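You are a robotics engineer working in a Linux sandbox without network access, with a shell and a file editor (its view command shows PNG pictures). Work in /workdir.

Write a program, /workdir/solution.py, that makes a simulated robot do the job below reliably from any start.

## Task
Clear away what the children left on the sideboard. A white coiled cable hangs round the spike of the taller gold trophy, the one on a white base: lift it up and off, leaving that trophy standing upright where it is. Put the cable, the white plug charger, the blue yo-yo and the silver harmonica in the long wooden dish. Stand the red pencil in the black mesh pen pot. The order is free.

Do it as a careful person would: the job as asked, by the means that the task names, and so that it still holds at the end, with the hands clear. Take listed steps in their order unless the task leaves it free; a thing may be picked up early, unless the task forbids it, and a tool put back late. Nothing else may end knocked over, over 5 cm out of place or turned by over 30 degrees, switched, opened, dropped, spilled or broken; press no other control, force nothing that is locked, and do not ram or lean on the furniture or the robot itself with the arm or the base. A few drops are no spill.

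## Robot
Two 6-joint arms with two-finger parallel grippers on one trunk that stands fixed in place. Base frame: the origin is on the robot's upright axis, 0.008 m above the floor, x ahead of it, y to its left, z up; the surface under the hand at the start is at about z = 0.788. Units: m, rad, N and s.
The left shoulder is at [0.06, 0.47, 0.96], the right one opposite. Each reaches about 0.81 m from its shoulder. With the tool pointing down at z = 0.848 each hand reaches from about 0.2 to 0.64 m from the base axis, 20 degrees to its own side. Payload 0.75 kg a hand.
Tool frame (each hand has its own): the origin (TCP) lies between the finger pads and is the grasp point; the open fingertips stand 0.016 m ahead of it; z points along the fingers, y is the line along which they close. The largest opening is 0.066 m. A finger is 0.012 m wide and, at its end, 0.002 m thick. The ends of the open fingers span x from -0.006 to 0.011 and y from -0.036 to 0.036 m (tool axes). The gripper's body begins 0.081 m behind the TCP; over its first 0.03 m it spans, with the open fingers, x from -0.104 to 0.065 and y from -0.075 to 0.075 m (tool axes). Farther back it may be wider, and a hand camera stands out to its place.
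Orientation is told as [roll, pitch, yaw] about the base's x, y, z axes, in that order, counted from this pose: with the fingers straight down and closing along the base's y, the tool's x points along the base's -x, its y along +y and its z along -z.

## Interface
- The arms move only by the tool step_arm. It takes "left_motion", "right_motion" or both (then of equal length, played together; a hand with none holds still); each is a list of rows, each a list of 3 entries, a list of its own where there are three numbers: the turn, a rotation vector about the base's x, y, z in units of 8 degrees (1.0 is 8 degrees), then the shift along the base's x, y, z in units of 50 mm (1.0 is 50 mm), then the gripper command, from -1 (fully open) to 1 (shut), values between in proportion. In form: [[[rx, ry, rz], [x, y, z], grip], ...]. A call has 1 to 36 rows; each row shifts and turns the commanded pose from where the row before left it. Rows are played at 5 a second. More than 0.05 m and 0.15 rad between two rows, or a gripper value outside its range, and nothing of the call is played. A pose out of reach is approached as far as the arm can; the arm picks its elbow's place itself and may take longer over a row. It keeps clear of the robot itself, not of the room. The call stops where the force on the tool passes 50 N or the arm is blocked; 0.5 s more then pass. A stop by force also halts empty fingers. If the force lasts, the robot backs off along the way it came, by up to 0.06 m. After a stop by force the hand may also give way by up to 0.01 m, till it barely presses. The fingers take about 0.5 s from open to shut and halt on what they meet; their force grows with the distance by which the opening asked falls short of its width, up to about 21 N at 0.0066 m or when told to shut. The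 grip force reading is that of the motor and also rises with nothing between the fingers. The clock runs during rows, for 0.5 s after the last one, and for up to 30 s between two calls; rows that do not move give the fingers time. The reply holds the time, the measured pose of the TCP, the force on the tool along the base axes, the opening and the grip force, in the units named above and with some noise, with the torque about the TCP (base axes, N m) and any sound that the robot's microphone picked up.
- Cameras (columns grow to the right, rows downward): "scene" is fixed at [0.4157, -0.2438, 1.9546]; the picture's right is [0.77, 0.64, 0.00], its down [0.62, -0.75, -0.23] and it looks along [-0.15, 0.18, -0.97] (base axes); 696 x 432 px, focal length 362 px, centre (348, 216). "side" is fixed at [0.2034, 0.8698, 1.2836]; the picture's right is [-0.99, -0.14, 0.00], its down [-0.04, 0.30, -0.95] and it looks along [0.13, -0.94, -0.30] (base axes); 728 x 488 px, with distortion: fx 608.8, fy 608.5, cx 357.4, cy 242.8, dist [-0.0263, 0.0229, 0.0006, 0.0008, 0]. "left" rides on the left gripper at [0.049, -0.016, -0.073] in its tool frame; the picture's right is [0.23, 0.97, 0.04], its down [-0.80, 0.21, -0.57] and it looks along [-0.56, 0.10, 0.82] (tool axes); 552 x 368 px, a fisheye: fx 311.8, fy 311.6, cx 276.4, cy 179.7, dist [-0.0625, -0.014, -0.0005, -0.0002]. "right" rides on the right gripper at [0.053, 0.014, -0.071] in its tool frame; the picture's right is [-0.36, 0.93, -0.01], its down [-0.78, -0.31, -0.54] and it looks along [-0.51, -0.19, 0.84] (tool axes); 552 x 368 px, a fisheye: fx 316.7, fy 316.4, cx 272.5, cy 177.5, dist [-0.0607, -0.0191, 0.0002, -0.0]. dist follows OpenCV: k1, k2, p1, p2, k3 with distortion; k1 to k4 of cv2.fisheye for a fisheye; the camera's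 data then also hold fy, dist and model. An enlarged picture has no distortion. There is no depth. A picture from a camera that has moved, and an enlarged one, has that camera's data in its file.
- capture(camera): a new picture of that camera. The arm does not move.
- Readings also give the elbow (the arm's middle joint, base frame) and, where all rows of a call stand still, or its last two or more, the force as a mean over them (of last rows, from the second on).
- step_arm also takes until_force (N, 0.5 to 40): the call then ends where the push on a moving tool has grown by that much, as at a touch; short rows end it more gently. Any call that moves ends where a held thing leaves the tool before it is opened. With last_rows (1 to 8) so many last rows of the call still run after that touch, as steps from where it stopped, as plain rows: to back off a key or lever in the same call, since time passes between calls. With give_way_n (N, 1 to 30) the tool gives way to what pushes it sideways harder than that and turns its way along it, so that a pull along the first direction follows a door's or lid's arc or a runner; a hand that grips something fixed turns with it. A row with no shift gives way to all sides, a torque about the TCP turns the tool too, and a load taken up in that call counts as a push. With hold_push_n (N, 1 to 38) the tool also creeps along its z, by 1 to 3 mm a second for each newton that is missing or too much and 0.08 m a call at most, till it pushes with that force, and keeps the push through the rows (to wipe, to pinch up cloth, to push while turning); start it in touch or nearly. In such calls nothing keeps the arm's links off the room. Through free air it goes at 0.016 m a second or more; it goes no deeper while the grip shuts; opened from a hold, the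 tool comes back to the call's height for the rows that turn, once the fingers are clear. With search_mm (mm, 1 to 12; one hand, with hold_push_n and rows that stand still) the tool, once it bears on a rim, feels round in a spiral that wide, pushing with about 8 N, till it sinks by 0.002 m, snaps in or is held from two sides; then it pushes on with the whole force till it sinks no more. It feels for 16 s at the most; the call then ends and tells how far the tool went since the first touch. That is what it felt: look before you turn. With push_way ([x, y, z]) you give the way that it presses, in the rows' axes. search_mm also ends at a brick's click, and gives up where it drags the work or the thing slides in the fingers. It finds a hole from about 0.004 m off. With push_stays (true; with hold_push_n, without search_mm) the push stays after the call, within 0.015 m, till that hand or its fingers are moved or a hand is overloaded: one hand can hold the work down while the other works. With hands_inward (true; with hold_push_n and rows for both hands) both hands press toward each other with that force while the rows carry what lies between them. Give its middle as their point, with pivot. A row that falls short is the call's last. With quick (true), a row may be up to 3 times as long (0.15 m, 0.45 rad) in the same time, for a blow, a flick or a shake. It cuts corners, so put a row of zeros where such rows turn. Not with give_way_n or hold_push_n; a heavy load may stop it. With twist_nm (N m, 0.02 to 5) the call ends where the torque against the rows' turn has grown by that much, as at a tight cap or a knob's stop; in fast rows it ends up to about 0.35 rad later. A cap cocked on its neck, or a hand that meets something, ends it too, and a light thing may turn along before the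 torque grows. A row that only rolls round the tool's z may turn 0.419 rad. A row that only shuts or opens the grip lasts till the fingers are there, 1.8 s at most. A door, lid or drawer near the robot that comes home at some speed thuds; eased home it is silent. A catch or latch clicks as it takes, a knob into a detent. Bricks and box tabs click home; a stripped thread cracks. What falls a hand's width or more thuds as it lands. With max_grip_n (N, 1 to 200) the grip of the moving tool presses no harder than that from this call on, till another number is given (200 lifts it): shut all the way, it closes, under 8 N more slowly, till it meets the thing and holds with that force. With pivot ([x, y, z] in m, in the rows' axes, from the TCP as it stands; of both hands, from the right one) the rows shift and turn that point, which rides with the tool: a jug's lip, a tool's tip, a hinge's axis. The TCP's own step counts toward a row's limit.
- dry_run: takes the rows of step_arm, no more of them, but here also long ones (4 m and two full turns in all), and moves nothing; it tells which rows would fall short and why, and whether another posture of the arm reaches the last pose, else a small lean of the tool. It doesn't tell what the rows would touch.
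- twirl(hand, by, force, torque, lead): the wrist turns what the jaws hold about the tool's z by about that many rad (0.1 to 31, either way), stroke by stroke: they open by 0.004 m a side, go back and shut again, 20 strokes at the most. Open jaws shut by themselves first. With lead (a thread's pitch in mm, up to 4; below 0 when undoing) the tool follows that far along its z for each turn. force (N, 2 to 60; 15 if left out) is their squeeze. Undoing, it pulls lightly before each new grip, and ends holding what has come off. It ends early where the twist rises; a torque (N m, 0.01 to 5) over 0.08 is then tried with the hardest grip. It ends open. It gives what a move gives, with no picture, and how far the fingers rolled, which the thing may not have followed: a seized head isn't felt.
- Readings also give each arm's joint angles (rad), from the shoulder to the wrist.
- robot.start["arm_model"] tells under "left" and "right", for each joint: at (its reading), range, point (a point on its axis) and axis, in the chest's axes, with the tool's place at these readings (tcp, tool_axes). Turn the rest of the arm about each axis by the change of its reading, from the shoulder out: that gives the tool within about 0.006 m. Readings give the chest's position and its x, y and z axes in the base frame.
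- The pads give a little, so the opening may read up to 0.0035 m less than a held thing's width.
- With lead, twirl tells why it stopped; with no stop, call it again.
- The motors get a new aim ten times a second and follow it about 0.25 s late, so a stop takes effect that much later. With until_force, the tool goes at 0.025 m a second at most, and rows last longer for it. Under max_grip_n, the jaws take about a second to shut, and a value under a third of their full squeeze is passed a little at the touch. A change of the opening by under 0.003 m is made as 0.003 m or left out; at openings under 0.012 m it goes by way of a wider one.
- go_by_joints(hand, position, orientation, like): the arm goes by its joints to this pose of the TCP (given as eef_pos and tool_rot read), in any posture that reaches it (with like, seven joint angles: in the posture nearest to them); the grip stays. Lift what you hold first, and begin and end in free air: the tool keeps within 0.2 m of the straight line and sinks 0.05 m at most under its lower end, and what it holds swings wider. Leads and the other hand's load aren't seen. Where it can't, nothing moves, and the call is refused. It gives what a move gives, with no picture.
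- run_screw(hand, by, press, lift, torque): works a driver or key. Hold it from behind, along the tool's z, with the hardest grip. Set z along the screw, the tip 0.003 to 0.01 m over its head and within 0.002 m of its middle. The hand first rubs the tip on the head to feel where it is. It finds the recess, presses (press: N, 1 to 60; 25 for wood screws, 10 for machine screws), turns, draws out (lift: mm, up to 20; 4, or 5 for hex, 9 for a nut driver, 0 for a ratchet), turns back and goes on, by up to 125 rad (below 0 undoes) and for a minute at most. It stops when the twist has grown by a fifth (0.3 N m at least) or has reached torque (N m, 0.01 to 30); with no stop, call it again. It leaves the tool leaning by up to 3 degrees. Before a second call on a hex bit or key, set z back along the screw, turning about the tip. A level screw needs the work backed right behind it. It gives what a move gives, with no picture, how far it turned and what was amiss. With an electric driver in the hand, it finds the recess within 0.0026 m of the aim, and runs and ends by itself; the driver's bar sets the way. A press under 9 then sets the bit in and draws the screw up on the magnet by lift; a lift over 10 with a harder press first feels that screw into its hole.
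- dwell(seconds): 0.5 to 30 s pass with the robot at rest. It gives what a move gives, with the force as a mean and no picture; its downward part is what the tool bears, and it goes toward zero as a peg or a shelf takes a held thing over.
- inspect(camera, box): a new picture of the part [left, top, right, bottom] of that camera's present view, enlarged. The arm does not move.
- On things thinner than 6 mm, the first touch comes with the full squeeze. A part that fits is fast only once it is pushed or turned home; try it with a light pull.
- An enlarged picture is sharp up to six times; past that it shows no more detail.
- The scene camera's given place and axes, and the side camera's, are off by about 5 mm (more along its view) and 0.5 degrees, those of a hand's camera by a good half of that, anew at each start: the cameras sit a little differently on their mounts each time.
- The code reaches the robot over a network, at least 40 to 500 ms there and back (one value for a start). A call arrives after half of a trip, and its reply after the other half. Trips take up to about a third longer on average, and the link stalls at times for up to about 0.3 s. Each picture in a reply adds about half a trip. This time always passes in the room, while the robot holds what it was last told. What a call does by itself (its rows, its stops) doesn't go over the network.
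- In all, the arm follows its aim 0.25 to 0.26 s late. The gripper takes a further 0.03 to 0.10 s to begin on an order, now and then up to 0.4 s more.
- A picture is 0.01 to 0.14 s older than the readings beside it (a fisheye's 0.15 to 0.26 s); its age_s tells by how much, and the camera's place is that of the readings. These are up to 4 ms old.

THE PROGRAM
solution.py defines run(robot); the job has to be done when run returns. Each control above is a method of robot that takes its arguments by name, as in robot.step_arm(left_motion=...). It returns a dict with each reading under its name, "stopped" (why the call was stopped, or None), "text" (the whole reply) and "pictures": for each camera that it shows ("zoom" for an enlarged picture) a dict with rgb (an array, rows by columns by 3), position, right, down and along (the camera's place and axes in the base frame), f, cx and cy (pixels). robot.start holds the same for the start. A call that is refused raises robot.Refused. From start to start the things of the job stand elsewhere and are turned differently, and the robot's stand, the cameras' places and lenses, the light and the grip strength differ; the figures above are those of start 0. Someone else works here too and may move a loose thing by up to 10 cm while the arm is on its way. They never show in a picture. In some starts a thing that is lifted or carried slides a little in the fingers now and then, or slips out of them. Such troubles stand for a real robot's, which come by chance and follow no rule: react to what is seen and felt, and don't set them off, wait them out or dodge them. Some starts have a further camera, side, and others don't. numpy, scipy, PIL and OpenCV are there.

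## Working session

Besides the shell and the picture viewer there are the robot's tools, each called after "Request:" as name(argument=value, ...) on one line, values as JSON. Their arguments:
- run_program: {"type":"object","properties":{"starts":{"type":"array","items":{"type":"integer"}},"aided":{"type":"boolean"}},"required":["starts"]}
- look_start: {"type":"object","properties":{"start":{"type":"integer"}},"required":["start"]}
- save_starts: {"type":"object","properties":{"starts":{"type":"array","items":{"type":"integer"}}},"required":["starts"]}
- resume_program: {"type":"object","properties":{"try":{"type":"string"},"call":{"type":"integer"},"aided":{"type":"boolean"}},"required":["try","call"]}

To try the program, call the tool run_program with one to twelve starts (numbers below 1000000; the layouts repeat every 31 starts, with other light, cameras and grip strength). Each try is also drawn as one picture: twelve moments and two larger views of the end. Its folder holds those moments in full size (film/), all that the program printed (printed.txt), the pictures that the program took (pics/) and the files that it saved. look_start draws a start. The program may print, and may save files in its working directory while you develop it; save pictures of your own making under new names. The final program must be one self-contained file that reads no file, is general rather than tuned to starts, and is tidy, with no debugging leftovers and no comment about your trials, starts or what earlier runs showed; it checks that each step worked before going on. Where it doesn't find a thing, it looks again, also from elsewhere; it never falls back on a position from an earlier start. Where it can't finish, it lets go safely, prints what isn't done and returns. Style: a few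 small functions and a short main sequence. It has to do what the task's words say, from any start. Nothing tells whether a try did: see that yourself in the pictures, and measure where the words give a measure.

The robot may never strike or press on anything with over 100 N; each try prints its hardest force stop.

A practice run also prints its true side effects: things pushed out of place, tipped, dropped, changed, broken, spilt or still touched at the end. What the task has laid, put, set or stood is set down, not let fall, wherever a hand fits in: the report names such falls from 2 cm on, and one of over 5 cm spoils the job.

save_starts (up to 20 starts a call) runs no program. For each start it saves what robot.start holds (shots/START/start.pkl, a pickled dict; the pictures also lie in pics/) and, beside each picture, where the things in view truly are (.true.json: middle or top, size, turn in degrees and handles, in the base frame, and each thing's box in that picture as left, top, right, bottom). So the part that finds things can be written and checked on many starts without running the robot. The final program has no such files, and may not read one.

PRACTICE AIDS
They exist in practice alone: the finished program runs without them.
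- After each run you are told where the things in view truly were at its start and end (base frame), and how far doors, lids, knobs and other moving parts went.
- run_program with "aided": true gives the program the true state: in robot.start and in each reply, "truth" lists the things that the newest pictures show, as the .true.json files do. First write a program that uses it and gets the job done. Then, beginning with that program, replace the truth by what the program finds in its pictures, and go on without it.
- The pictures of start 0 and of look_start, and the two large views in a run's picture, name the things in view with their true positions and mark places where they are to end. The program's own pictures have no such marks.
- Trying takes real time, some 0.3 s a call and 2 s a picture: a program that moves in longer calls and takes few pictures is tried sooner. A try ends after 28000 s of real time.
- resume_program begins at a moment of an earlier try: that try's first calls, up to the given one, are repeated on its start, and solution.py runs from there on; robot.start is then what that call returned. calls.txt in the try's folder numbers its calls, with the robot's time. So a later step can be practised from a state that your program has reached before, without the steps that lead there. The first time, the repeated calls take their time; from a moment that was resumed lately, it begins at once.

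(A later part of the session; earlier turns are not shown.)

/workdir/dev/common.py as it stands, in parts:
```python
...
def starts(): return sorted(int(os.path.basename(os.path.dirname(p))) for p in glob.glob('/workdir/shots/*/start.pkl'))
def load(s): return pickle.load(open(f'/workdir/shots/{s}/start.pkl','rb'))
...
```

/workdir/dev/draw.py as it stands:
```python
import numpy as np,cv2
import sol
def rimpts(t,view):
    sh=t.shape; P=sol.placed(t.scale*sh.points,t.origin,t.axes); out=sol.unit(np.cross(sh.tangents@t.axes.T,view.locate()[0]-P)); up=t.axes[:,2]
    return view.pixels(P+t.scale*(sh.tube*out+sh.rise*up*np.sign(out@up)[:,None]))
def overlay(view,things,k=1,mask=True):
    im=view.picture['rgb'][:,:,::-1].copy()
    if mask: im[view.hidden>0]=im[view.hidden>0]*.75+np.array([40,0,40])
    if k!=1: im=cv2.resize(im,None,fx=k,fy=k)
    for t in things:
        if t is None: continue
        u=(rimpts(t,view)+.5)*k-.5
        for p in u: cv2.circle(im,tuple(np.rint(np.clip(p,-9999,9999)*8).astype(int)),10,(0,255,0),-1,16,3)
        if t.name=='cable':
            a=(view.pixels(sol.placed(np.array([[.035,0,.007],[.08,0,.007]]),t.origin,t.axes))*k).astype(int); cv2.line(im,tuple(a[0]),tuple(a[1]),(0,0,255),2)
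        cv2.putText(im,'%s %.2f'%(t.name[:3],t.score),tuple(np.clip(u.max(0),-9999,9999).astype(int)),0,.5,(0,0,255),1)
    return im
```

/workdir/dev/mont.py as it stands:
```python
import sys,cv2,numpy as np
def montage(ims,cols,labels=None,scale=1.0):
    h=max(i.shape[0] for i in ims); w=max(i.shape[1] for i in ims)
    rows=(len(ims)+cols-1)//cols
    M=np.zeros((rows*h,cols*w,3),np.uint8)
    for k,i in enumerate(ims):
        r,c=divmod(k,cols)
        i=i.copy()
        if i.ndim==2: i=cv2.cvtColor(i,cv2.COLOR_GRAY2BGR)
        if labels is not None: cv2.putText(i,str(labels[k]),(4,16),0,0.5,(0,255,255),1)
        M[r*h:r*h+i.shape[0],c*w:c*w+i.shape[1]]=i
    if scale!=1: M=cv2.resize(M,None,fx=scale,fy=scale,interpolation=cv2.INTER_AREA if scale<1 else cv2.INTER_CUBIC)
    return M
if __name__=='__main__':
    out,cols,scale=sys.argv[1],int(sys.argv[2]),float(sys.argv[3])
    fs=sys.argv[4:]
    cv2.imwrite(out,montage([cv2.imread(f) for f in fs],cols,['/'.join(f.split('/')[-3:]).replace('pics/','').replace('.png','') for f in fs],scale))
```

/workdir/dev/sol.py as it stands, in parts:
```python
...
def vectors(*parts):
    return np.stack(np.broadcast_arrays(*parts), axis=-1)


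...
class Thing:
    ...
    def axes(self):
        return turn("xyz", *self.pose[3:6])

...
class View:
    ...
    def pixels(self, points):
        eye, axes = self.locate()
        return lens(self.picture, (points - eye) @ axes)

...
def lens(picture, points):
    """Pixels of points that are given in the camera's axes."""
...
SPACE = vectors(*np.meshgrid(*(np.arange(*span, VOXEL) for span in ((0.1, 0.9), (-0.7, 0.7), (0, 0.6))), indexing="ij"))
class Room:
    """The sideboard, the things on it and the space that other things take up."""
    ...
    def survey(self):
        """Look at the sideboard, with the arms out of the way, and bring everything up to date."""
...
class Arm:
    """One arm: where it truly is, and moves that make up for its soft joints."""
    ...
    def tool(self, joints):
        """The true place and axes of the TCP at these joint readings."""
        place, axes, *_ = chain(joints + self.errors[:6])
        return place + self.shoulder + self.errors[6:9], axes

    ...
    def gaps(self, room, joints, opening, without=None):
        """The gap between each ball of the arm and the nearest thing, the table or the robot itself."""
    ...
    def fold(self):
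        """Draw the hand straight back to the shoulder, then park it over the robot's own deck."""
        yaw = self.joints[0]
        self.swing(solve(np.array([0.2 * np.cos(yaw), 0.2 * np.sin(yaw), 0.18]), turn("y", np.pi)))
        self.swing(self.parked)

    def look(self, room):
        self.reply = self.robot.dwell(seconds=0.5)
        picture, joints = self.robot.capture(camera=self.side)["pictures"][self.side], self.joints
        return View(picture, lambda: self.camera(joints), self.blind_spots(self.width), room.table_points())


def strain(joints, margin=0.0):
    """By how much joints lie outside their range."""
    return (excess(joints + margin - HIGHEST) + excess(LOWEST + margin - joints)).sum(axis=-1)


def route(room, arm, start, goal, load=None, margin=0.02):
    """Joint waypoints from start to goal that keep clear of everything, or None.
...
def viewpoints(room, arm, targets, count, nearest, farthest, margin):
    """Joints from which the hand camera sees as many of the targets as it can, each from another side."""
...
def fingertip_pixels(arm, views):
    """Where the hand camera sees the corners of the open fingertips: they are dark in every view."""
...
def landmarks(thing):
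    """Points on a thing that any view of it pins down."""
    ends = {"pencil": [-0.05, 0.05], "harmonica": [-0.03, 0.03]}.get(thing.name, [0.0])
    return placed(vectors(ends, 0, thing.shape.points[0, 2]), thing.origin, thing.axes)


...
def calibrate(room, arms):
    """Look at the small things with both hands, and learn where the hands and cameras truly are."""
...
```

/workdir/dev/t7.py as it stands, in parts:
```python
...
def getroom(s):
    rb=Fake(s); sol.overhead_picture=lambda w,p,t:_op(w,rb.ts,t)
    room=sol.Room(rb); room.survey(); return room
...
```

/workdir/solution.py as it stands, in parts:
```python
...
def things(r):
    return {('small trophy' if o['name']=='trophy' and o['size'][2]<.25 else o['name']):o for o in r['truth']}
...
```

View /workdir/start0/pics/000_scene.png

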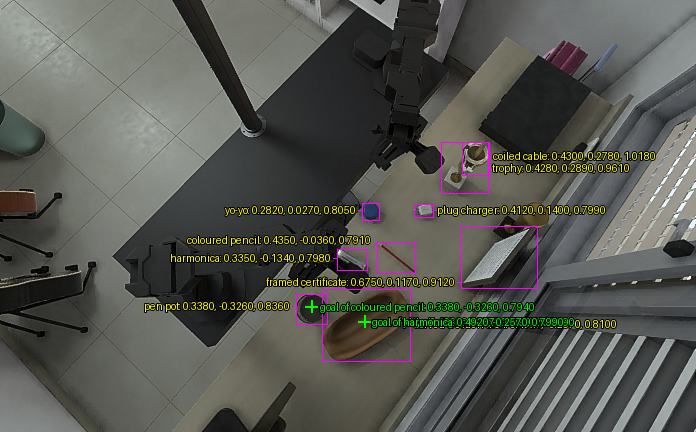

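View /workdir/start0/pics/000_side.png

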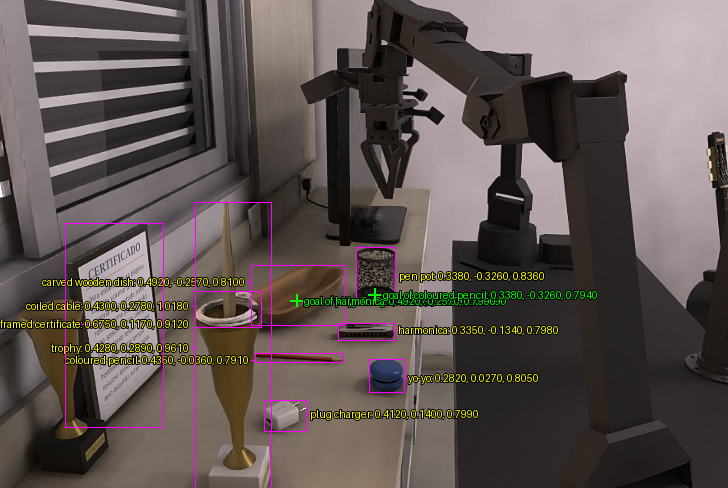

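```bash
cd /workdir; cat > src/h_main.py <<'EOF'
def run(robot):
    room, arms = Room(robot), [Arm(robot, "left"), Arm(robot, "right")]
    for arm in arms:
        arm.fold()
    room.survey()
    print("miss", calibrate(room, arms))
    room.survey()
    report(room, arms)
EOF
cat > src/z_dev.py <<'EOF'


# ================================================================ DEV ONLY
import pickle as _pickle, time as _time, traceback as _tb
np.set_printoptions(precision=1, suppress=True, linewidth=200)
_N={'dish':'carved wooden dish','pen pot':'pen pot','cable':'coiled cable','trophy':'trophy','yo-yo':'yo-yo','pencil':'coloured pencil','harmonica':'harmonica','charger':'plug charger'}
_TRUTH={}; _NOTES=[]; _STATE={'n':0,'t':0}
def _see(r):
    for o in r.get('truth') or []:
        _TRUTH['small trophy' if o['name']=='trophy' and o['size'][2]<.25 else o['name']]=o
def note(*a):
    _NOTES.append('[%d %.1f] '%(_STATE['n'],_STATE['t'])+' '.join(str(x) for x in a))
class _Logged:
    def __init__(s,robot):
        s._r=robot; s.start=robot.start; s.Refused=robot.Refused; s.log=[('start',{},s._pack(robot.start))]; _see(robot.start)
    def _pack(s,r):
        r=dict(r)
        if r.get('pictures'):
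            r['pictures']={k:dict(p,rgb=cv2.imencode('.png',p['rgb'],[cv2.IMWRITE_PNG_COMPRESSION,1])[1]) for k,p in r['pictures'].items()}
        return r
    def __getattr__(s,name):
        def call(**kw):
            r=getattr(s._r,name)(**kw); s.log.append((name,kw,s._pack(r))); _see(r)
            _STATE['n']+=1; _STATE['t']=r.get('t',_STATE['t'])
            if r.get('stopped') or 'reach' in r['text']: note('STOP',r.get('stopped'),[l for l in r['text'].split('\n') if 'reach' in l])
            return r
        return call
def report(room,arms):
    if not _TRUTH: return
    line='table %.1f'%((room.table-_TRUTH['carved wooden dish']['foot_top_z'][0])*1e3)
    for n,t in room.things.items():
        if _N[n] in _TRUTH:
            c=t.origin+t.axes[:,0]*{'pencil':.008,'charger':.007}.get(n,0)
            line+=' |%s %.2f %.0f %.0f'%(n[:3],t.score,*(c[:2]-_TRUTH[_N[n]]['centre'][:2])*1e3)
    print(line)
    for a in arms: print(a.side,np.degrees(a.errors[:6]),a.errors[6:12]*1e3,np.degrees(a.errors[12:]))
def _trace(name,show):
    f=globals().get(name)
    if f is None: return
    def g(*a,**k):
        t0=_time.process_time(); r=f(*a,**k); note(name,show(r,*a,**k),'cpu %.1f'%(_time.process_time()-t0)); return r
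    globals()[name]=g
_trace('route',lambda r,room,arm,*a,**k:(arm.side,None if r is None else len(r)))
_trace('sightings',lambda r,*a,**k:len(r))
_trace('adjust',lambda r,*a,**k:round(r*1e3,2))
_run=run
def run(robot):
    rb=_Logged(robot)
    try: _run(rb)
    except Exception: print(_tb.format_exc()[-900:])
    _pickle.dump(rb.log,open('log.pkl','wb')); open('notes.txt','w').write('\n'.join(_NOTES)+'\n')
EOF
cat > dev/build.sh <<'EOF'
#!/bin/bash
cat /workdir/src/[a-y]_*.py > /workdir/dev/sol.py
if [ "$1" = dev ]; then cat /workdir/src/[a-z]_*.py > /workdir/solution.py; fi
if [ "$1" = final ]; then cp /workdir/dev/sol.py /workdir/solution.py; fi
EOF
cat > dev/t8.py <<'EOF'
from t7 import *
for s in (0,3,9):
    room=getroom(s); rb=room.robot
    for side in('left','right'):
        arm=sol.Arm(rb,side); t0=time.time()
        names=[n for n in sol.JOBS if n!='cable' and n in room.things]
        T=np.array([p for n in names for p in sol.landmarks(room.things[n])])
        V=sol.viewpoints(room,arm,T,6,.18,.3,.04); t1=time.time()
        q=arm.parked; print(s,side,'parked',q,sol.strain(q),arm.gaps(room,q,.066).min(),'%.1f'%(t1-t0))
        for v in V+[arm.parked]:
            t1=time.time(); w=sol.route(room,arm,q,v,None,.04); print('  ',np.round(v,2).tolist(),np.round(arm.tool(v)[0],2).tolist(),None if w is None else len(w),'%.1f'%(time.time()-t1)); q=v
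EOF
dev/build.sh; cd dev; python t8.py
```

```text
0 left parked [-1.5 -0.5  2.   0.   1.6 -0. ] 0.0 0.08915258999205057 0.0
   [-0.84, 0.54, 1.12, -0.47, 1.47, -0.94] [0.33, 0.03, 0.98] 1 0.0
   [-0.89, 0.18, 2.06, -1.16, 0.4, -0.13] [0.3, 0.06, 0.92] 1 0.0
   [-1.12, 0.4, 1.64, 0.36, 0.46, -0.48] [0.33, -0.02, 0.92] 1 0.0
   [-0.75, 0.22, 1.73, -0.55, 1.02, 1.71] [0.32, 0.1, 0.95] 1 0.0
   [-1.11, 0.19, 1.9, 1.06, 0.46, 1.0] [0.36, 0.05, 0.97] 1 0.0
   [-1.15, 0.61, 1.17, 0.35, 1.29, 2.28] [0.34, 0.01, 0.92] 1 0.0
   [-1.48, -0.46, 2.05, 0.0, 1.55, -0.0] [0.08, 0.25, 1.05] 1 0.0
0 right parked [ 1.5 -0.5  2.  -0.   1.6  0. ] 0.0 0.08707048363026633 0.0
   [0.62, 0.76, 0.89, 0.29, 1.81, -2.17] [0.43, -0.14, 0.93] 1 0.0
   [0.93, -0.25, 2.33, -0.32, 0.41, -1.01] [0.3, -0.19, 0.96] 1 0.0
   [0.85, 0.62, 1.04, 0.21, 1.62, 0.18] [0.36, -0.07, 0.95] 1 0.0
   [1.38, 0.05, 2.02, -0.68, 0.88, 1.34] [0.23, -0.1, 0.95] 1 0.0
   [0.55, -0.14, 2.2, 0.66, 0.6, 2.3] [0.35, -0.21, 0.97] 1 0.0
   [0.49, 0.75, 1.05, 0.83, 1.44, 2.13] [0.46, -0.09, 0.94] 1 0.0
   [1.48, -0.46, 2.05, -0.0, 1.55, 0.0] [0.08, -0.25, 1.05] 1 0.0
3 left parked [-1.5 -0.5  2.   0.   1.6 -0. ] 0.0 0.08567407201134315 0.0
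   [-0.98, 0.47, 1.36, -0.16, 0.94, -1.48] [0.34, -0.0, 0.94] 1 0.0
   [-1.53, 0.12, 1.87, 0.74, 0.98, -1.12] [0.19, 0.05, 0.97] 1 0.0
   [-1.14, 0.53, 0.92, 0.05, 1.61, -0.14] [0.28, 0.0, 1.03] 1 0.0
   [-0.98, 0.19, 1.8, -0.29, 0.8, 0.79] [0.28, 0.06, 0.94] 1 0.0
   [-1.01, 0.68, 0.85, 0.13, 1.73, 1.22] [0.36, 0.05, 0.97] 2 0.0
   [-1.29, 0.1, 2.07, 0.97, 0.54, 2.03] [0.26, 0.06, 0.94] 1 0.0
   [-1.48, -0.46, 2.05, 0.0, 1.55, -0.0] [0.08, 0.25, 1.05] 1 0.0
3 right parked [ 1.5 -0.5  2.  -0.   1.6  0. ] 0.0 0.08536075945210868 0.0
   [0.97, 0.82, 0.75, -0.05, 1.64, -2.19] [0.37, -0.02, 0.92] 1 0.0
   [1.3, 0.14, 1.73, -0.53, 1.0, -0.72] [0.26, -0.06, 0.99] 1 0.0
   [0.32, 0.2, 2.06, 1.19, 0.87, -1.91] [0.41, -0.2, 0.93] 2 0.1
   [1.42, 0.17, 1.89, -0.83, 0.53, 1.74] [0.21, 0.01, 0.96] 2 0.1
   [1.15, 0.6, 1.17, -0.35, 1.07, 2.13] [0.35, 0.03, 0.93] 1 0.0
   [0.69, 0.57, 1.28, 0.59, 1.06, 1.28] [0.43, -0.04, 0.93] 1 0.0
   [1.48, -0.46, 2.05, -0.0, 1.55, 0.0] [0.08, -0.25, 1.05] 1 0.0
9 left parked [-1.5 -0.5  2.   0.   1.6 -0. ] 0.0 0.08838591714561601 0.0
   [-0.55, 0.41, 1.67, -1.18, 0.85, -1.7] [0.43, 0.08, 0.95] 1 0.0
   [-0.94, 0.74, 0.71, -0.16, 1.51, -1.13] [0.37, -0.02, 0.99] 1 0.0
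   [-1.0, 0.25, 1.77, -0.04, 0.48, -0.92] [0.34, 0.03, 0.94] 1 0.0
   [-1.14, 0.55, 1.56, 1.0, 0.41, -1.2] [0.37, -0.05, 0.9] 1 0.0
   [-0.51, 0.4, 1.98, -1.46, 0.58, 1.52] [0.43, 0.14, 0.86] 2 0.0
   [-0.85, 0.51, 1.4, -0.22, 0.8, 1.35] [0.41, 0.02, 0.91] 1 0.0
   [-1.48, -0.46, 2.05, 0.0, 1.55, -0.0] [0.08, 0.25, 1.05] 1 0.0
9 right parked [ 1.5 -0.5  2.  -0.   1.6  0. ] 0.0 0.08521020448984852 0.0
   [0.91, 0.28, 1.54, -0.45, 0.91, -2.07] [0.43, -0.11, 0.99] 1 0.0
   [1.03, -0.03, 2.24, -1.35, 0.58, -0.48] [0.36, -0.17, 0.96] 1 0.0
   [0.22, 0.74, 0.99, 0.64, 1.92, -0.91] [0.48, -0.26, 0.95] 1 0.0
   [0.49, 0.1, 2.28, 1.4, 0.6, -1.06] [0.36, -0.18, 0.9] 2 0.1
   [0.81, 0.53, 1.2, 0.14, 1.34, 0.32] [0.39, -0.08, 0.94] 2 0.0
   [0.55, -0.14, 2.22, 0.73, 0.43, 2.02] [0.38, -0.21, 0.98] 1 0.0
   [1.48, -0.46, 2.05, -0.0, 1.55, 0.0] [0.08, -0.25, 1.05] 1 0.0
```

```bash
cd /workdir; dev/build.sh dev
```

```text
(no output)
```

Request:
run_program(starts=[0,3,9,13], aided=true)

```text
start 0: the program ran to its end; ended at 130 s after 56 calls; force stops 0; side effects: none; picture: runs/007_start0/film.png
truly, at the start (base frame, m): coiled cable middle [0.43, 0.278, 1.018]; carved wooden dish middle [0.492, -0.257, 0.81], turned -109.0 degrees; plug charger middle [0.412, 0.14, 0.799], turned -130.0 degrees; yo-yo middle [0.282, 0.027, 0.805], turned 94.0 degrees; harmonica middle [0.335, -0.134, 0.798], turned -171.0 degrees; coloured pencil middle [0.435, -0.036, 0.791], turned -90.0 degrees; pen pot middle [0.338, -0.326, 0.836], turned 122.0 degrees; trophy middle [0.428, 0.289, 0.961], turned -85.0 degrees; framed certificate middle [0.675, 0.117, 0.912], turned -92.0 degrees
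truly, at the end (base frame, m): coiled cable middle [0.43, 0.275, 1.018]; carved wooden dish middle [0.492, -0.257, 0.81], turned -109.0 degrees; plug charger middle [0.412, 0.14, 0.799], turned -130.0 degrees; yo-yo middle [0.282, 0.027, 0.805], turned 94.0 degrees; harmonica middle [0.335, -0.134, 0.798], turned -171.0 degrees; coloured pencil middle [0.435, -0.036, 0.791], turned -90.0 degrees; pen pot middle [0.338, -0.326, 0.836], turned 122.0 degrees; trophy middle [0.428, 0.289, 0.961], turned -85.0 degrees
miss 0.00047266481969981413
table -0.4 |dis 0.89 0 -1 |pen 0.57 -1 -3 |cab 0.88 -3 18 |tro 0.53 -1 -4 |yo- 0.91 -2 -0 |pen 0.90 2 -1 |har 0.87 1 -1 |cha 0.85 0 1
left [ 0.1  0.2  0.1  0.  -1.   5.1] [-4.2 -0.7  0.6  0.2 -1.9  0.4] [ 0.1 -0.1 -0. ]
right [-0.2  0.1 -0.1  1.9  3.8 -2.7] [13.1 -4.9  0.4  0.2 -3.4  5.8] [-0.  -0.5  0.1]

start 3: the program ran to its end; ended at 140 s after 52 calls; force stops 0; side effects: none; picture: runs/007_start3/film.png
truly, at the start (base frame, m): coiled cable middle [0.391, 0.224, 1.024]; carved wooden dish middle [0.435, -0.208, 0.829], turned -101.0 degrees; plug charger middle [0.555, 0.105, 0.816], turned -83.0 degrees; yo-yo middle [0.366, 0.099, 0.822], turned 174.0 degrees; harmonica middle [0.297, -0.011, 0.814], turned -94.0 degrees; coloured pencil middle [0.428, 0.0, 0.808], turned -94.0 degrees; pen pot middle [0.262, -0.14, 0.853], turned -10.0 degrees; trophy middle [0.396, 0.232, 0.969], turned -139.0 degrees; framed certificate middle [0.626, 0.141, 0.926], turned -87.0 degrees; trophy middle [0.671, 0.282, 0.903], turned -94.0 degrees
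truly, at the end (base frame, m): coiled cable middle [0.387, 0.224, 1.024]; carved wooden dish middle [0.435, -0.208, 0.829], turned -101.0 degrees; plug charger middle [0.555, 0.105, 0.816], turned -83.0 degrees; yo-yo middle [0.366, 0.099, 0.822], turned 174.0 degrees; harmonica middle [0.297, -0.011, 0.814], turned -94.0 degrees; coloured pencil middle [0.428, 0.0, 0.808], turned -94.0 degrees; pen pot middle [0.262, -0.14, 0.853], turned -10.0 degrees; trophy middle [0.396, 0.232, 0.969], turned -139.0 degrees; trophy middle [0.671, 0.282, 0.903], turned -94.0 degrees; framed certificate middle [0.626, 0.141, 0.926], turned -87.0 degrees; disc player cord middle [0.678, 0.595, 0.813]; disc player middle [0.536, 0.702, 0.832], turned -94.0 degrees; disc player plug middle [0.729, 0.631, 0.87], turned -94.0 degrees
truly, parts that move: disc player power button slides from 0 (shut) to 3 (open) mm: -0 at the start, -0 to -0 on the way, -0 at the end; disc player play button slides from 0 (shut) to 3 (open) mm: -0 at the start, -0 to -0 on the way, -0 at the end; disc player eject button slides from 0 (shut) to 3 (open) mm: -0 at the start, -0 to -0 on the way, -0 at the end
miss 0.00040010803248083474
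table 0.2 |dis 0.81 -2 -0 |pen 0.66 -2 -1 |cab 0.65 35 -35 |tro 0.40 -2 -3 |yo- 0.83 -3 -1 |pen 0.88 -2 -0 |har 0.67 311 246 |cha 0.88 -4 3
left [-0.1  0.   0.  -0.8  1.3 -0.4] [ 4.6  2.5  0.2 -0.4 -2.3  3.4] [-0.   0.3  0.6]
right [-0.1 -0.1 -0.1  1.2  1.2 -2.5] [ 4.6 -3.8 -2.  -2.  -0.5 -2.6] [-0.2 -0.1  0.6]

start 9: the program ran to its end; ended at 138 s after 56 calls; force stops 0; side effects: none; picture: runs/007_start9/film.png
truly, at the start (base frame, m): coiled cable middle [0.595, 0.278, 1.02]; carved wooden dish middle [0.673, -0.24, 0.814], turned -84.0 degrees; plug charger middle [0.61, 0.098, 0.803], turned -10.0 degrees; yo-yo middle [0.374, 0.004, 0.809], turned 176.0 degrees; harmonica middle [0.382, -0.13, 0.801], turned 87.0 degrees; coloured pencil middle [0.502, -0.055, 0.794], turned -83.0 degrees; pen pot middle [0.467, -0.175, 0.84], turned -13.0 degrees; trophy middle [0.589, 0.286, 0.963], turned -62.0 degrees; disc player eject button middle [0.372, 0.615, 0.821], slid to -0.0 (shut 0.0, open 0.003); disc player play button middle [0.382, 0.528, 0.821], slid to -0.0 (shut 0.0, open 0.003); disc tray middle [0.435, 0.721, 0.815], slid to 0.0 (shut 0.0, open 0.148); disc player power button middle [0.386, 0.494, 0.821], slid to -0.0 (shut 0.0, open 0.003); disc player middle [0.48, 0.655, 0.819], turned -83.0 degrees
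truly, at the end (base frame, m): coiled cable middle [0.595, 0.275, 1.02]; carved wooden dish middle [0.673, -0.24, 0.814], turned -84.0 degrees; plug charger middle [0.61, 0.098, 0.803], turned -10.0 degrees; yo-yo middle [0.374, 0.004, 0.809], turned 176.0 degrees; harmonica middle [0.382, -0.13, 0.801], turned 87.0 degrees; coloured pencil middle [0.502, -0.055, 0.794], turned -83.0 degrees; pen pot middle [0.467, -0.175, 0.84], turned -13.0 degrees; trophy middle [0.589, 0.286, 0.963], turned -62.0 degrees
truly, parts that move: disc player eject button slides from 0 (shut) to 3 (open) mm: -0 at the start, -0 to -0 on the way, -0 at the end; disc player play button slides from 0 (shut) to 3 (open) mm: -0 at the start, -0 to -0 on the way, -0 at the end; disc tray slides from 0 (shut) to 148 (open) mm: 0 at the start, 0 to 0 on the way, 0 at the end; disc player power button slides from 0 (shut) to 3 (open) mm: -0 at the start, -0 to -0 on the way, -0 at the end
miss 0.000710493868558439
table 0.3 |dis 0.75 4 0 |pen 0.69 5 1 |cab 0.82 -5 11 |tro 0.32 4 1 |yo- 0.91 4 -1 |pen 0.86 5 -1 |har 0.94 4 0 |cha 0.85 2 -0
left [ 0.6  0.2 -0.  -0.2 -2.1  4.8] [-7.8 -1.6 -0.4 -3.9  1.5  3. ] [ 0.8  0.4 -1.4]
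right [-0.2  0.2  0.2 -2.4 -0.7  0.1] [-3.1  8.5  2.9  0.  -2.3  0. ] [ 0.1 -0.3  0.1]

start 13: the program ran to its end; ended at 142 s after 55 calls; force stops 0; side effects: none; picture: runs/007_start13/film.png
truly, at the start (base frame, m): coiled cable middle [0.428, 0.18, 1.014]; carved wooden dish middle [0.607, -0.288, 0.821], turned -112.0 degrees; plug charger middle [0.578, -0.009, 0.81], turned -168.0 degrees; yo-yo middle [0.334, 0.187, 0.815], turned -16.0 degrees; harmonica middle [0.348, -0.123, 0.807], turned 30.0 degrees; coloured pencil middle [0.452, -0.064, 0.8], turned -94.0 degrees; pen pot middle [0.337, -0.374, 0.846], turned 114.0 degrees; trophy middle [0.425, 0.189, 0.96], turned -78.0 degrees; disc player eject button middle [0.452, 0.618, 0.827], slid to -0.0 (shut 0.0, open 0.003); disc player play button middle [0.445, 0.531, 0.827], slid to -0.0 (shut 0.0, open 0.003); disc player power button middle [0.442, 0.496, 0.827], slid to -0.0 (shut 0.0, open 0.003); disc tray middle [0.533, 0.71, 0.821], slid to 0.0 (shut 0.0, open 0.148); disc player middle [0.565, 0.637, 0.825], turned -94.0 degrees
truly, at the end (base frame, m): coiled cable middle [0.428, 0.178, 1.014]; carved wooden dish middle [0.607, -0.288, 0.821], turned -112.0 degrees; plug charger middle [0.578, -0.009, 0.81], turned -168.0 degrees; yo-yo middle [0.334, 0.187, 0.815], turned -16.0 degrees; harmonica middle [0.348, -0.123, 0.807], turned 30.0 degrees; coloured pencil middle [0.452, -0.064, 0.8], turned -94.0 degrees; pen pot middle [0.337, -0.374, 0.846], turned 114.0 degrees; trophy middle [0.425, 0.189, 0.96], turned -78.0 degrees
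truly, parts that move: disc player eject button slides from 0 (shut) to 3 (open) mm: -0 at the start, -0 to -0 on the way, -0 at the end; disc player play button slides from 0 (shut) to 3 (open) mm: -0 at the start, -0 to -0 on the way, -0 at the end; disc player power button slides from 0 (shut) to 3 (open) mm: -0 at the start, -0 to -0 on the way, -0 at the end; disc tray slides from 0 (shut) to 148 (open) mm: 0 at the start, 0 to 0 on the way, 0 at the end
miss 0.0008844644720754244
table -2.5 |dis 0.79 -0 1 |pen 0.75 0 3 |cab 0.69 -7 16 |tro 0.47 -10 -3 |yo- 0.64 0 -1 |pen 0.88 1 0 |har 0.68 -1 3 |cha 0.79 3 -0
left [ 0.1 -0.3 -0.3 -1.7 -0.1  1.8] [-1.2  4.4 -1.7  3.5  0.3 -1.4] [ 0.2 -0.1 -0.1]
right [-0.4  0.   0.5  1.3  2.   1.9] [ 8.2 -1.4  1.4  2.  -0.7 -3.6] [-0.1 -0.6  0. ]
```

```bash
cd /workdir/dev; cat > logs.py <<'EOF'
import pickle,glob,sys,time,cv2,numpy as np
import sol
from draw import *
from mont import montage
np.set_printoptions(precision=1,suppress=True,linewidth=200)
N={'dish':'carved wooden dish','pen pot':'pen pot','cable':'coiled cable','trophy':'trophy','yo-yo':'yo-yo','pencil':'coloured pencil','harmonica':'harmonica','charger':'plug charger'}
def unpack(r):
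    if r.get('pictures'): r=dict(r,pictures={k:dict(p,rgb=cv2.imdecode(p['rgb'],1)) for k,p in r['pictures'].items()})
    return r
def getlog(run): return pickle.load(open(glob.glob(f'/workdir/runs/{run}/**/log.pkl',recursive=True)[0],'rb'))
def truth_at(log,i):
    T={}
    for _,_,r in log[:i+1]:
        for o in r.get('truth') or []: T['small trophy' if o['name']=='trophy' and o['size'][2]<.25 else o['name']]=o
    return T
class End(Exception): pass
class Replay:
    """strict: plays the log in order"""
    class Refused(Exception): pass
    def __init__(s,log,i=0): s.log=log; s.start=unpack(log[0][2]); s.i=i
    def __getattr__(s,name):
        def call(**kw):
            if name=='inspect' and s.log[s.i+1][0]!='inspect': return unpack(s.log[s.i][2])
            s.i+=1
            if s.i>=len(s.log) or s.log[s.i][0]!=name: raise End(s.i,name)
            return unpack(s.log[s.i][2])
        return call
def surveys(log): return [i for i,(n,k,r) in enumerate(log) if n=='capture' and k['camera']=='scene' and i+1<len(log) and log[i+1][0]=='inspect']
def handshots(log,side=None): return [i for i,(n,k,r) in enumerate(log) if n=='capture' and k['camera'] in ((side,) if side else ('left','right'))]
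def survey(room,i):
    log=room.robot.log; j=i+1
    while j<len(log) and log[j][0]=='inspect': j+=1
    parts=[unpack(log[k][2])['pictures']['zoom'] for k in range(i+1,j)]
    op=sol.overhead_picture; sol.overhead_picture=lambda w,p,t:op(w,parts,t)
    room.robot.i=i-1; room.survey(); sol.overhead_picture=op
def handview(room,arm,i):
    room.robot.i=i-2; return arm.look(room)
def setup(run):
    log=getlog(run); rb=Replay(log); room=sol.Room(rb); arms=[sol.Arm(rb,'left'),sol.Arm(rb,'right')]
    survey(room,surveys(log)[0]); return log,room,arms
def roompic(room):
    v=room.view; im=overlay(v,room.things.values(),mask=False)
    for k,col in((2,(255,255,0)),(20,(255,0,255))):
        for p in v.pixels(sol.SPACE[:,:,0][room.clutter[:,:,k]<0]+sol.UP*room.table): cv2.circle(im,(int(p[0])+k//8,int(p[1])),1,col,-1)
    y=np.array([-.7,.7]); e=v.pixels(sol.vectors(room.edge[0]+room.edge[1]*y,y,room.table)).astype(int); cv2.line(im,tuple(e[0]),tuple(e[1]),(0,0,255),1)
    return im[150:790,100:1350]
EOF
cat > t9.py <<'EOF'
from logs import *
ims=[];big=[]
for s in (0,3,9,13):
    log,room,arms=setup(f'007_start{s}')
    for arm in arms:
        V=[handview(room,arm,i) for i in handshots(log,arm.side)]
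        tp=sol.fingertip_pixels(arm,V); nom=sol.lens(arm.picture,(sol.TIP_CORNERS-arm.mount[0])@arm.mount[1])
        b=np.percentile([v.picture['rgb'] for v in V],80,axis=0).astype(np.uint8)[:,:,::-1]
        for a,n in zip(tp,nom):
            p=cv2.resize(cv2.getRectSubPix(np.ascontiguousarray(b),(61,61),tuple(n)),None,fx=5,fy=5)
            cv2.circle(p,(152,152),3,(0,0,255),-1); cv2.circle(p,tuple(((a-n)*5+152).astype(int)),3,(0,255,0),-1); ims.append(p)
        if s==9: big+=[overlay(v,room.things.values()) for v in V]
cv2.imwrite('../view/m1.png',montage(ims,4)); cv2.imwrite('../view/m2.png',montage(big,3))
EOF
python t9.py; cat ../runs/007_start3/notes.txt | tr '\n' ';'
```

```text
[9 12.7] route ('left', 3) cpu 1.2;[14 32.6] route ('left', None) cpu 1.2;[14 32.6] route ('left', None) cpu 1.2;[14 32.6] route ('left', None) cpu 1.2;[14 32.6] route ('left', None) cpu 1.3;[14 32.6] route ('left', 4) cpu 0.5;[20 52.5] route ('left', 5) cpu 1.1;[27 67.8] route ('left', None) cpu 1.2;[27 67.8] route ('left', None) cpu 1.3;[27 67.8] route ('left', None) cpu 1.2;[27 67.8] route ('left', None) cpu 1.2;[27 67.8] route ('right', 1) cpu 0.0;[30 78.2] route ('right', 1) cpu 0.0;[33 82.2] route ('right', 1) cpu 0.0;[36 87.3] route ('right', 2) cpu 0.1;[40 94.0] route ('right', 1) cpu 0.0;[43 98.4] route ('right', 1) cpu 0.0;[46 103.3] route ('right', 1) cpu 0.0;[47 109.3] sightings 27 cpu 29.7;[47 109.3] sightings 6 cpu 0.1;[47 109.3] adjust 0.49 cpu 2.0;[47 109.3] sightings 26 cpu 1.4;[47 109.3] sightings 6 cpu 0.1;[47 109.3] adjust 0.43 cpu 1.2;[47 109.3] sightings 26 cpu 1.4;[47 109.3] sightings 6 cpu 0.2;[47 109.3] adjust 0.4 cpu 1.2;
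```

View /workdir/view/m1.png

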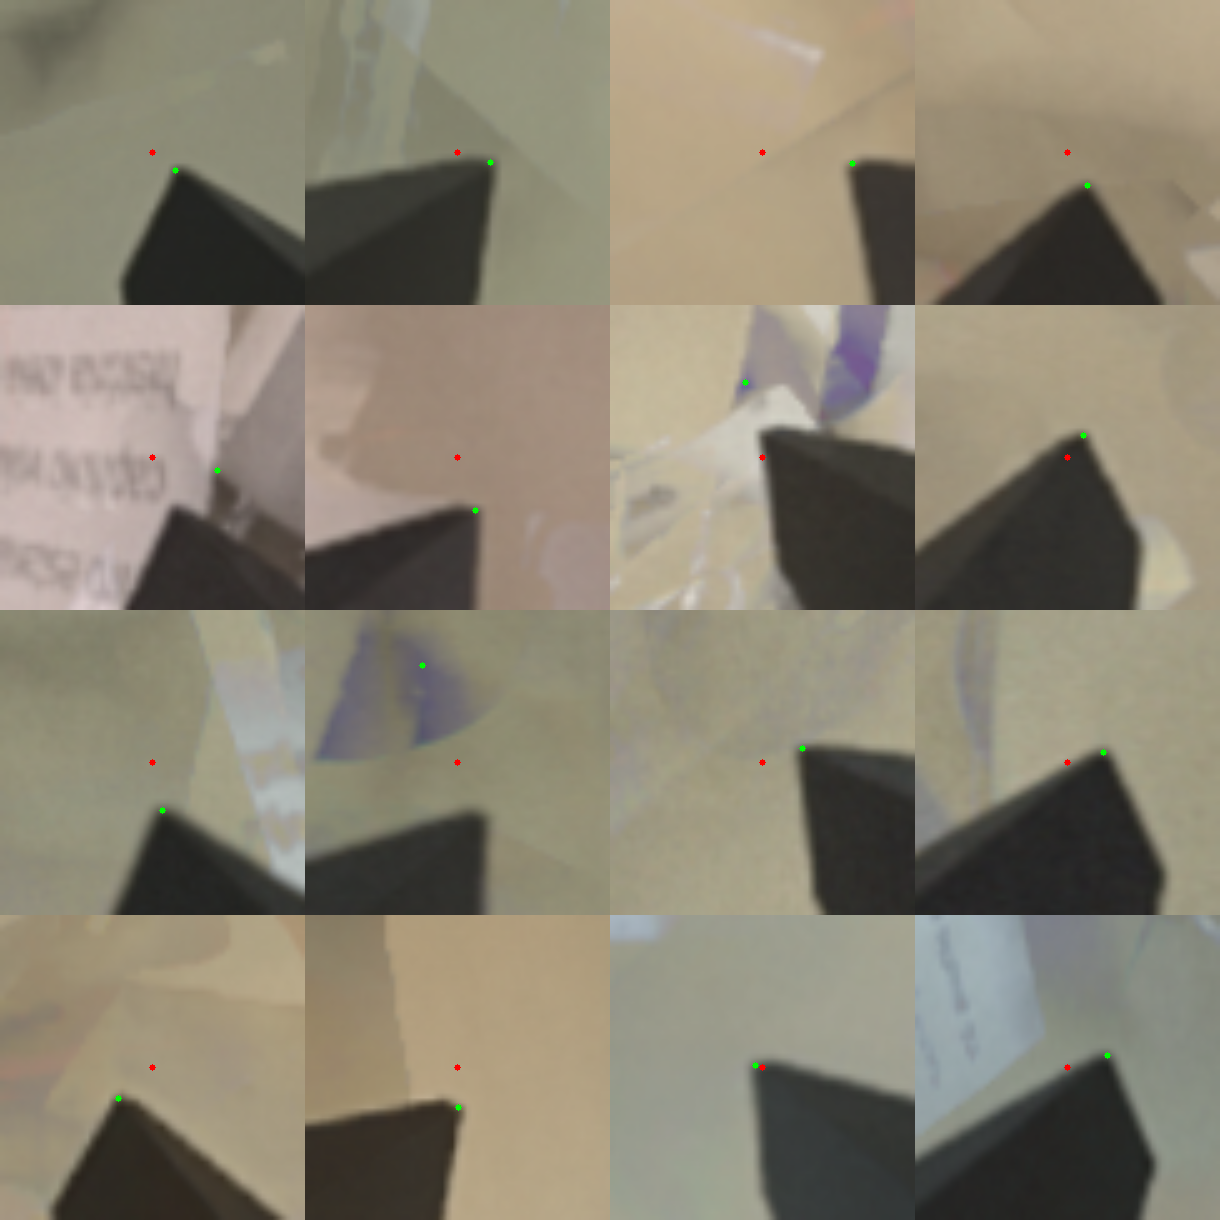

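View /workdir/view/m2.png

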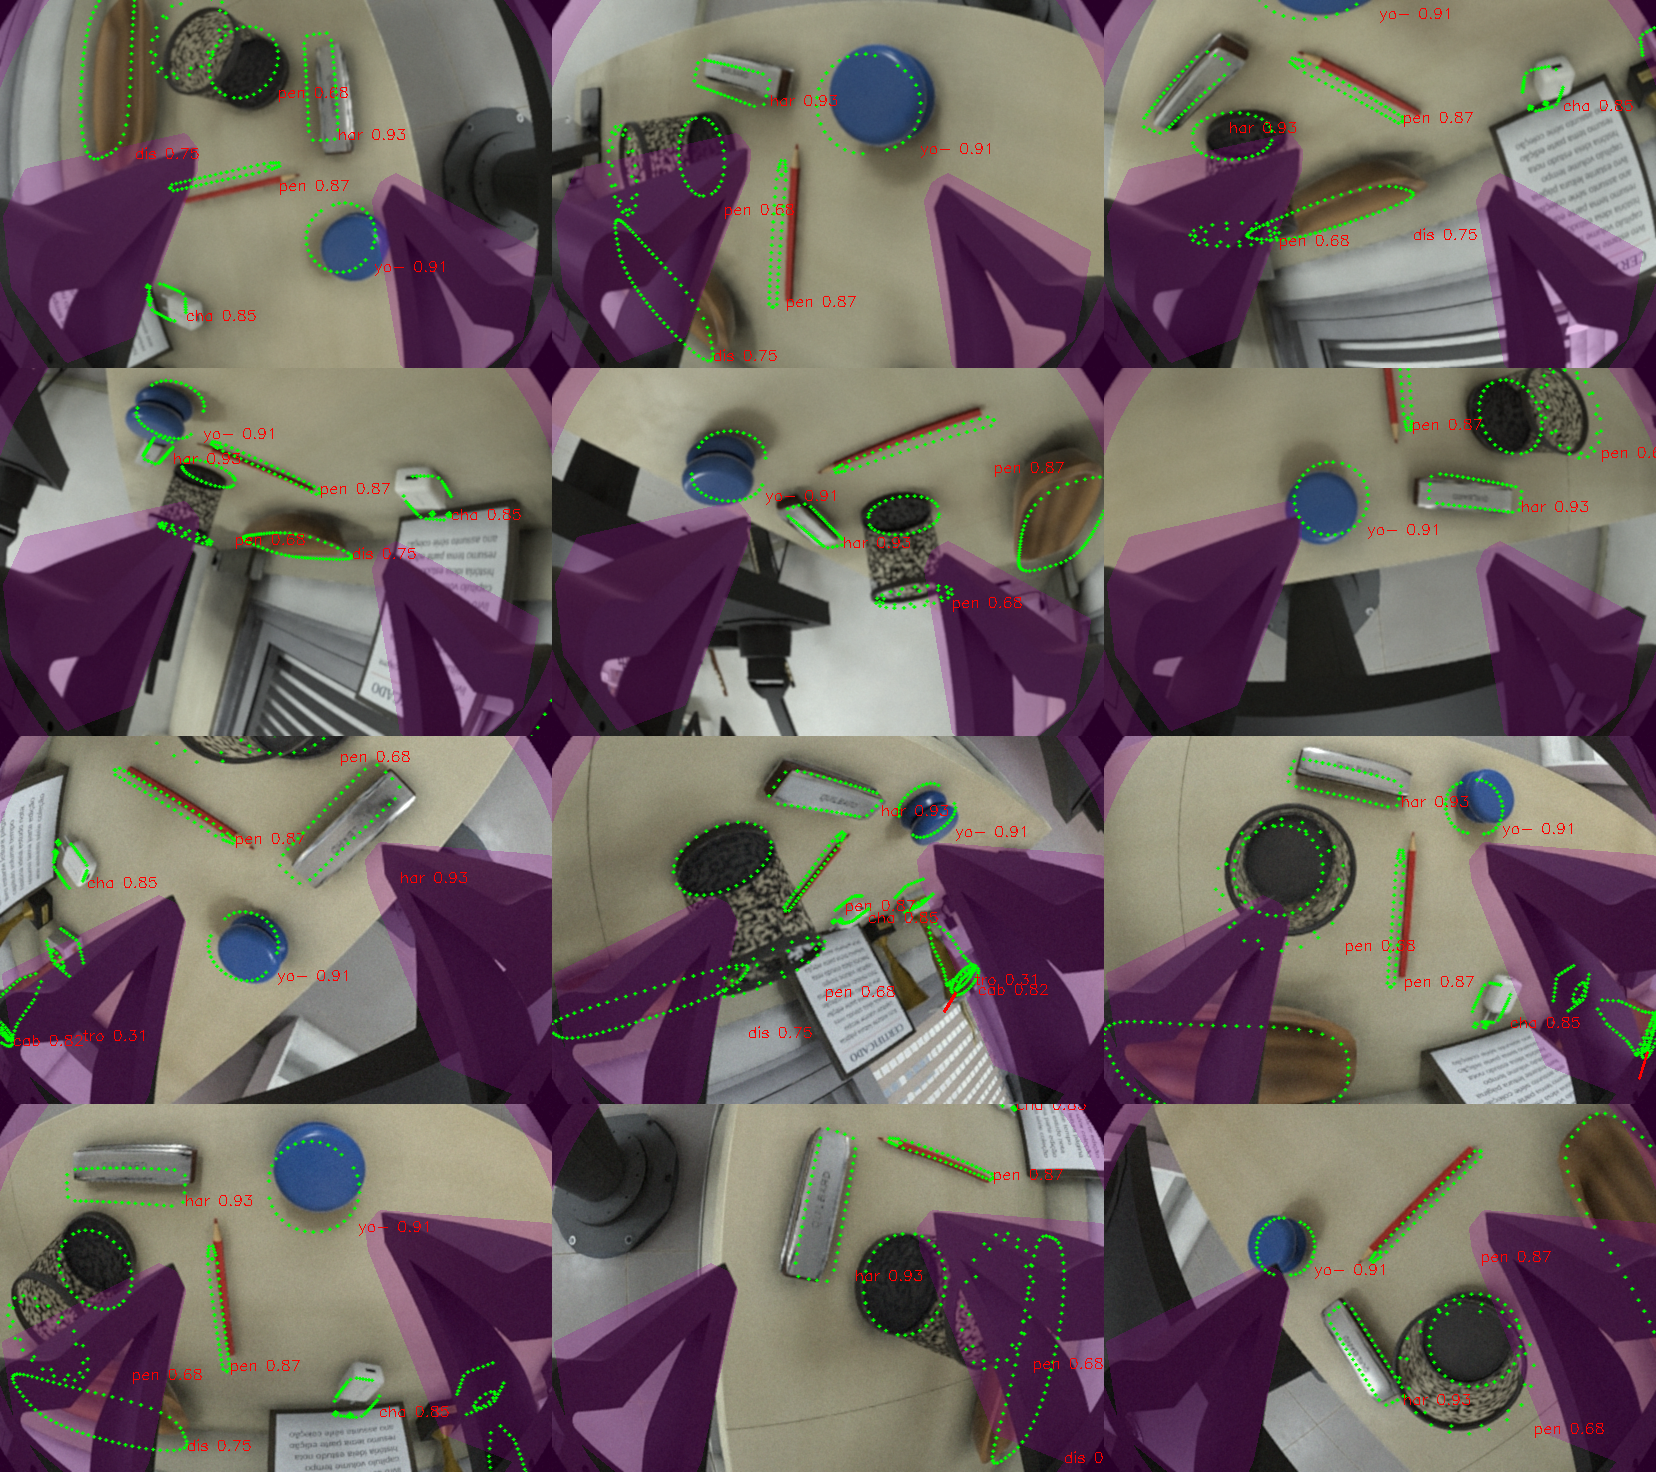

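```bash
cd /workdir/dev; cat > t10.py <<'EOF'
from logs import *
log,room,arms=setup('007_start3'); a=roompic(room)
survey(room,surveys(log)[1]); b=roompic(room)
cv2.imwrite('../view/m1.png',montage([a,b],1))
for s in (0,3,9,13):
    log=getlog(f'007_start{s}'); print(s,[ (log[i][2].get('left_gripper_width'),log[i][2].get('right_gripper_width')) for i in [0]+handshots(log)[::3]])
import common
rows=[]
for s in common.starts():
    class R: start=common.load(s)
    for side in('left','right'):
        arm=sol.Arm(R,side)
        class V: picture=arm.picture
        tp=sol.fingertip_pixels(arm,[V]); nom=sol.lens(arm.picture,(sol.TIP_CORNERS-arm.mount[0])@arm.mount[1])
        rows.append((tp-nom).ravel())
    print(s,rows[-2],rows[-1])
print(np.median(rows[::2],0),np.median(rows[1::2],0))
EOF
python t10.py
```

```text
0 [(0.0659, 0.0659), (None, None), (None, None), (None, None), (None, None)]
3 [(0.066, 0.066), (None, None), (None, None), (None, None)]
9 [(0.066, 0.066), (None, None), (None, None), (None, None), (None, None)]
13 [(0.0659, 0.0659), (None, None), (None, None), (None, None), (None, None)]
0 [4.7 4.  7.  2.3] [-20.3 -20.3  11.  -20.3]
1 [ -8.  -17.3 -17.7 -20.3] [  5.   -2.3  20.3 -20.3]
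2 [ -9.  -20.3  -3.3   7. ] [  4.7 -20.3   2.    0. ]
3 [-20.3  15.3   3.3  10.3] [-19.3 -20.3  20.3 -20.3]
4 [-6.   0.7 20.3  4.3] [0.  4.7 5.  4.7]
5 [-20.3 -10.7  20.3 -12. ] [-12.   20.   20.3 -20.3]
6 [-3.  -1.  10.3  3. ] [ 20.  -19.7  20.3 -20.3]
7 [-20.3   3.3  20.3   9.3] [  2.   -5.   20.3 -20.3]
8 [  1.3  -5.7  10.3 -20.3] [ -5.3 -20.3 -14.  -20.3]
9 [-20.3 -18.3  20.3 -10. ] [-20.3 -20.3   8.   -1.7]
10 [ -0.3 -17.    3.3 -13.3] [  6.  -12.7  -4.3 -20.3]
11 [-20.3  -8.    0.7  13. ] [-20.3   9.   20.3 -20.3]
12 [ -4.3   7.7   7.  -20.3] [ -9.  -20.3  10.3   5.3]
13 [-20.3   4.7  20.3  12.7] [ 15.3 -20.3   0.  -19.7]
14 [-5.  12.3  8.  15.3] [-20.3 -20.3 -11.7 -20.3]
15 [ -6.  -15.3  -1.7  -4.7] [-20.3 -20.3  -7.7 -20.3]
16 [-18.  -20.3  -4.3  -2.3] [-1.3 -2.  12.3 -6.3]
17 [-5.3 -4.7  0.  -3. ] [ 12.    4.7  18.3 -20.3]
18 [-20.3 -12.   20.3   8. ] [ -3.  -20.3  20.3 -20.3]
19 [-20.3  -3.   -8.  -17.7] [-18.   -5.   20.3 -16.7]
20 [ 0.7  3.7 -2.3  1.7] [  4.   -9.7  20.3 -20.3]
21 [-15.  -20.3  -5.3  16.3] [-1.   0.7  2.   0.7]
22 [-20.3 -20.3  20.3 -20.3] [  2.7 -20.3  20.3 -20.3]
23 [-2.3  4.7  2.   4. ] [  9.  -20.3   2.3  -1.3]
24 [  7.7 -20.3  19.3 -20.3] [  0.3   5.   -1.  -20.3]
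25 [ 1.7 -1.7  7.7 -2.3] [-20.3  -6.7  -9.  -20.3]
26 [ 8.7 -5.  20.3 -6. ] [ -2.   -2.    6.3 -20.3]
27 [ 11.  -20.3   1.7   4. ] [ -5.   -1.3  20.3 -20.3]
28 [-20.3 -20.3   9.    2. ] [-20.3  19.3  14.  -20.3]
29 [ 15.7 -20.3  -3.   -3. ] [  5.    3.  -20.  -15.3]
30 [  8.3 -20.3  13.   18. ] [ -2.7   1.   13.3 -20.3]
31 [ -2.3 -20.3  -8.  -12.3] [-20.3 -19.7  10.3 -20.3]
32 [ -1.  -15.    4.3 -20.3] [  2.    5.3  16.  -20.3]
33 [-10.3 -19.3  11.3  15.3] [-18.3 -20.3   5.    6.3]
35 [-20.3   3.3  20.3  -5. ] [13.7 -6.3  6.3 -4.3]
36 [-17.  -15.   16.7 -19. ] [ -1.7  10.   20.3 -20.3]
37 [-5.   3.   2.3  5.7] [  6.7  -0.3  20.3 -20.3]
38 [-20.3 -10.3  20.3   0.7] [  3.    0.   20.3 -20.3]
39 [-20.3 -18.3  20.3 -20.3] [ -3.3 -20.3  -1.3 -20.3]
[ -6.  -10.7   7.7  -2.3] [ -1.7  -6.3  11.  -20.3]
```

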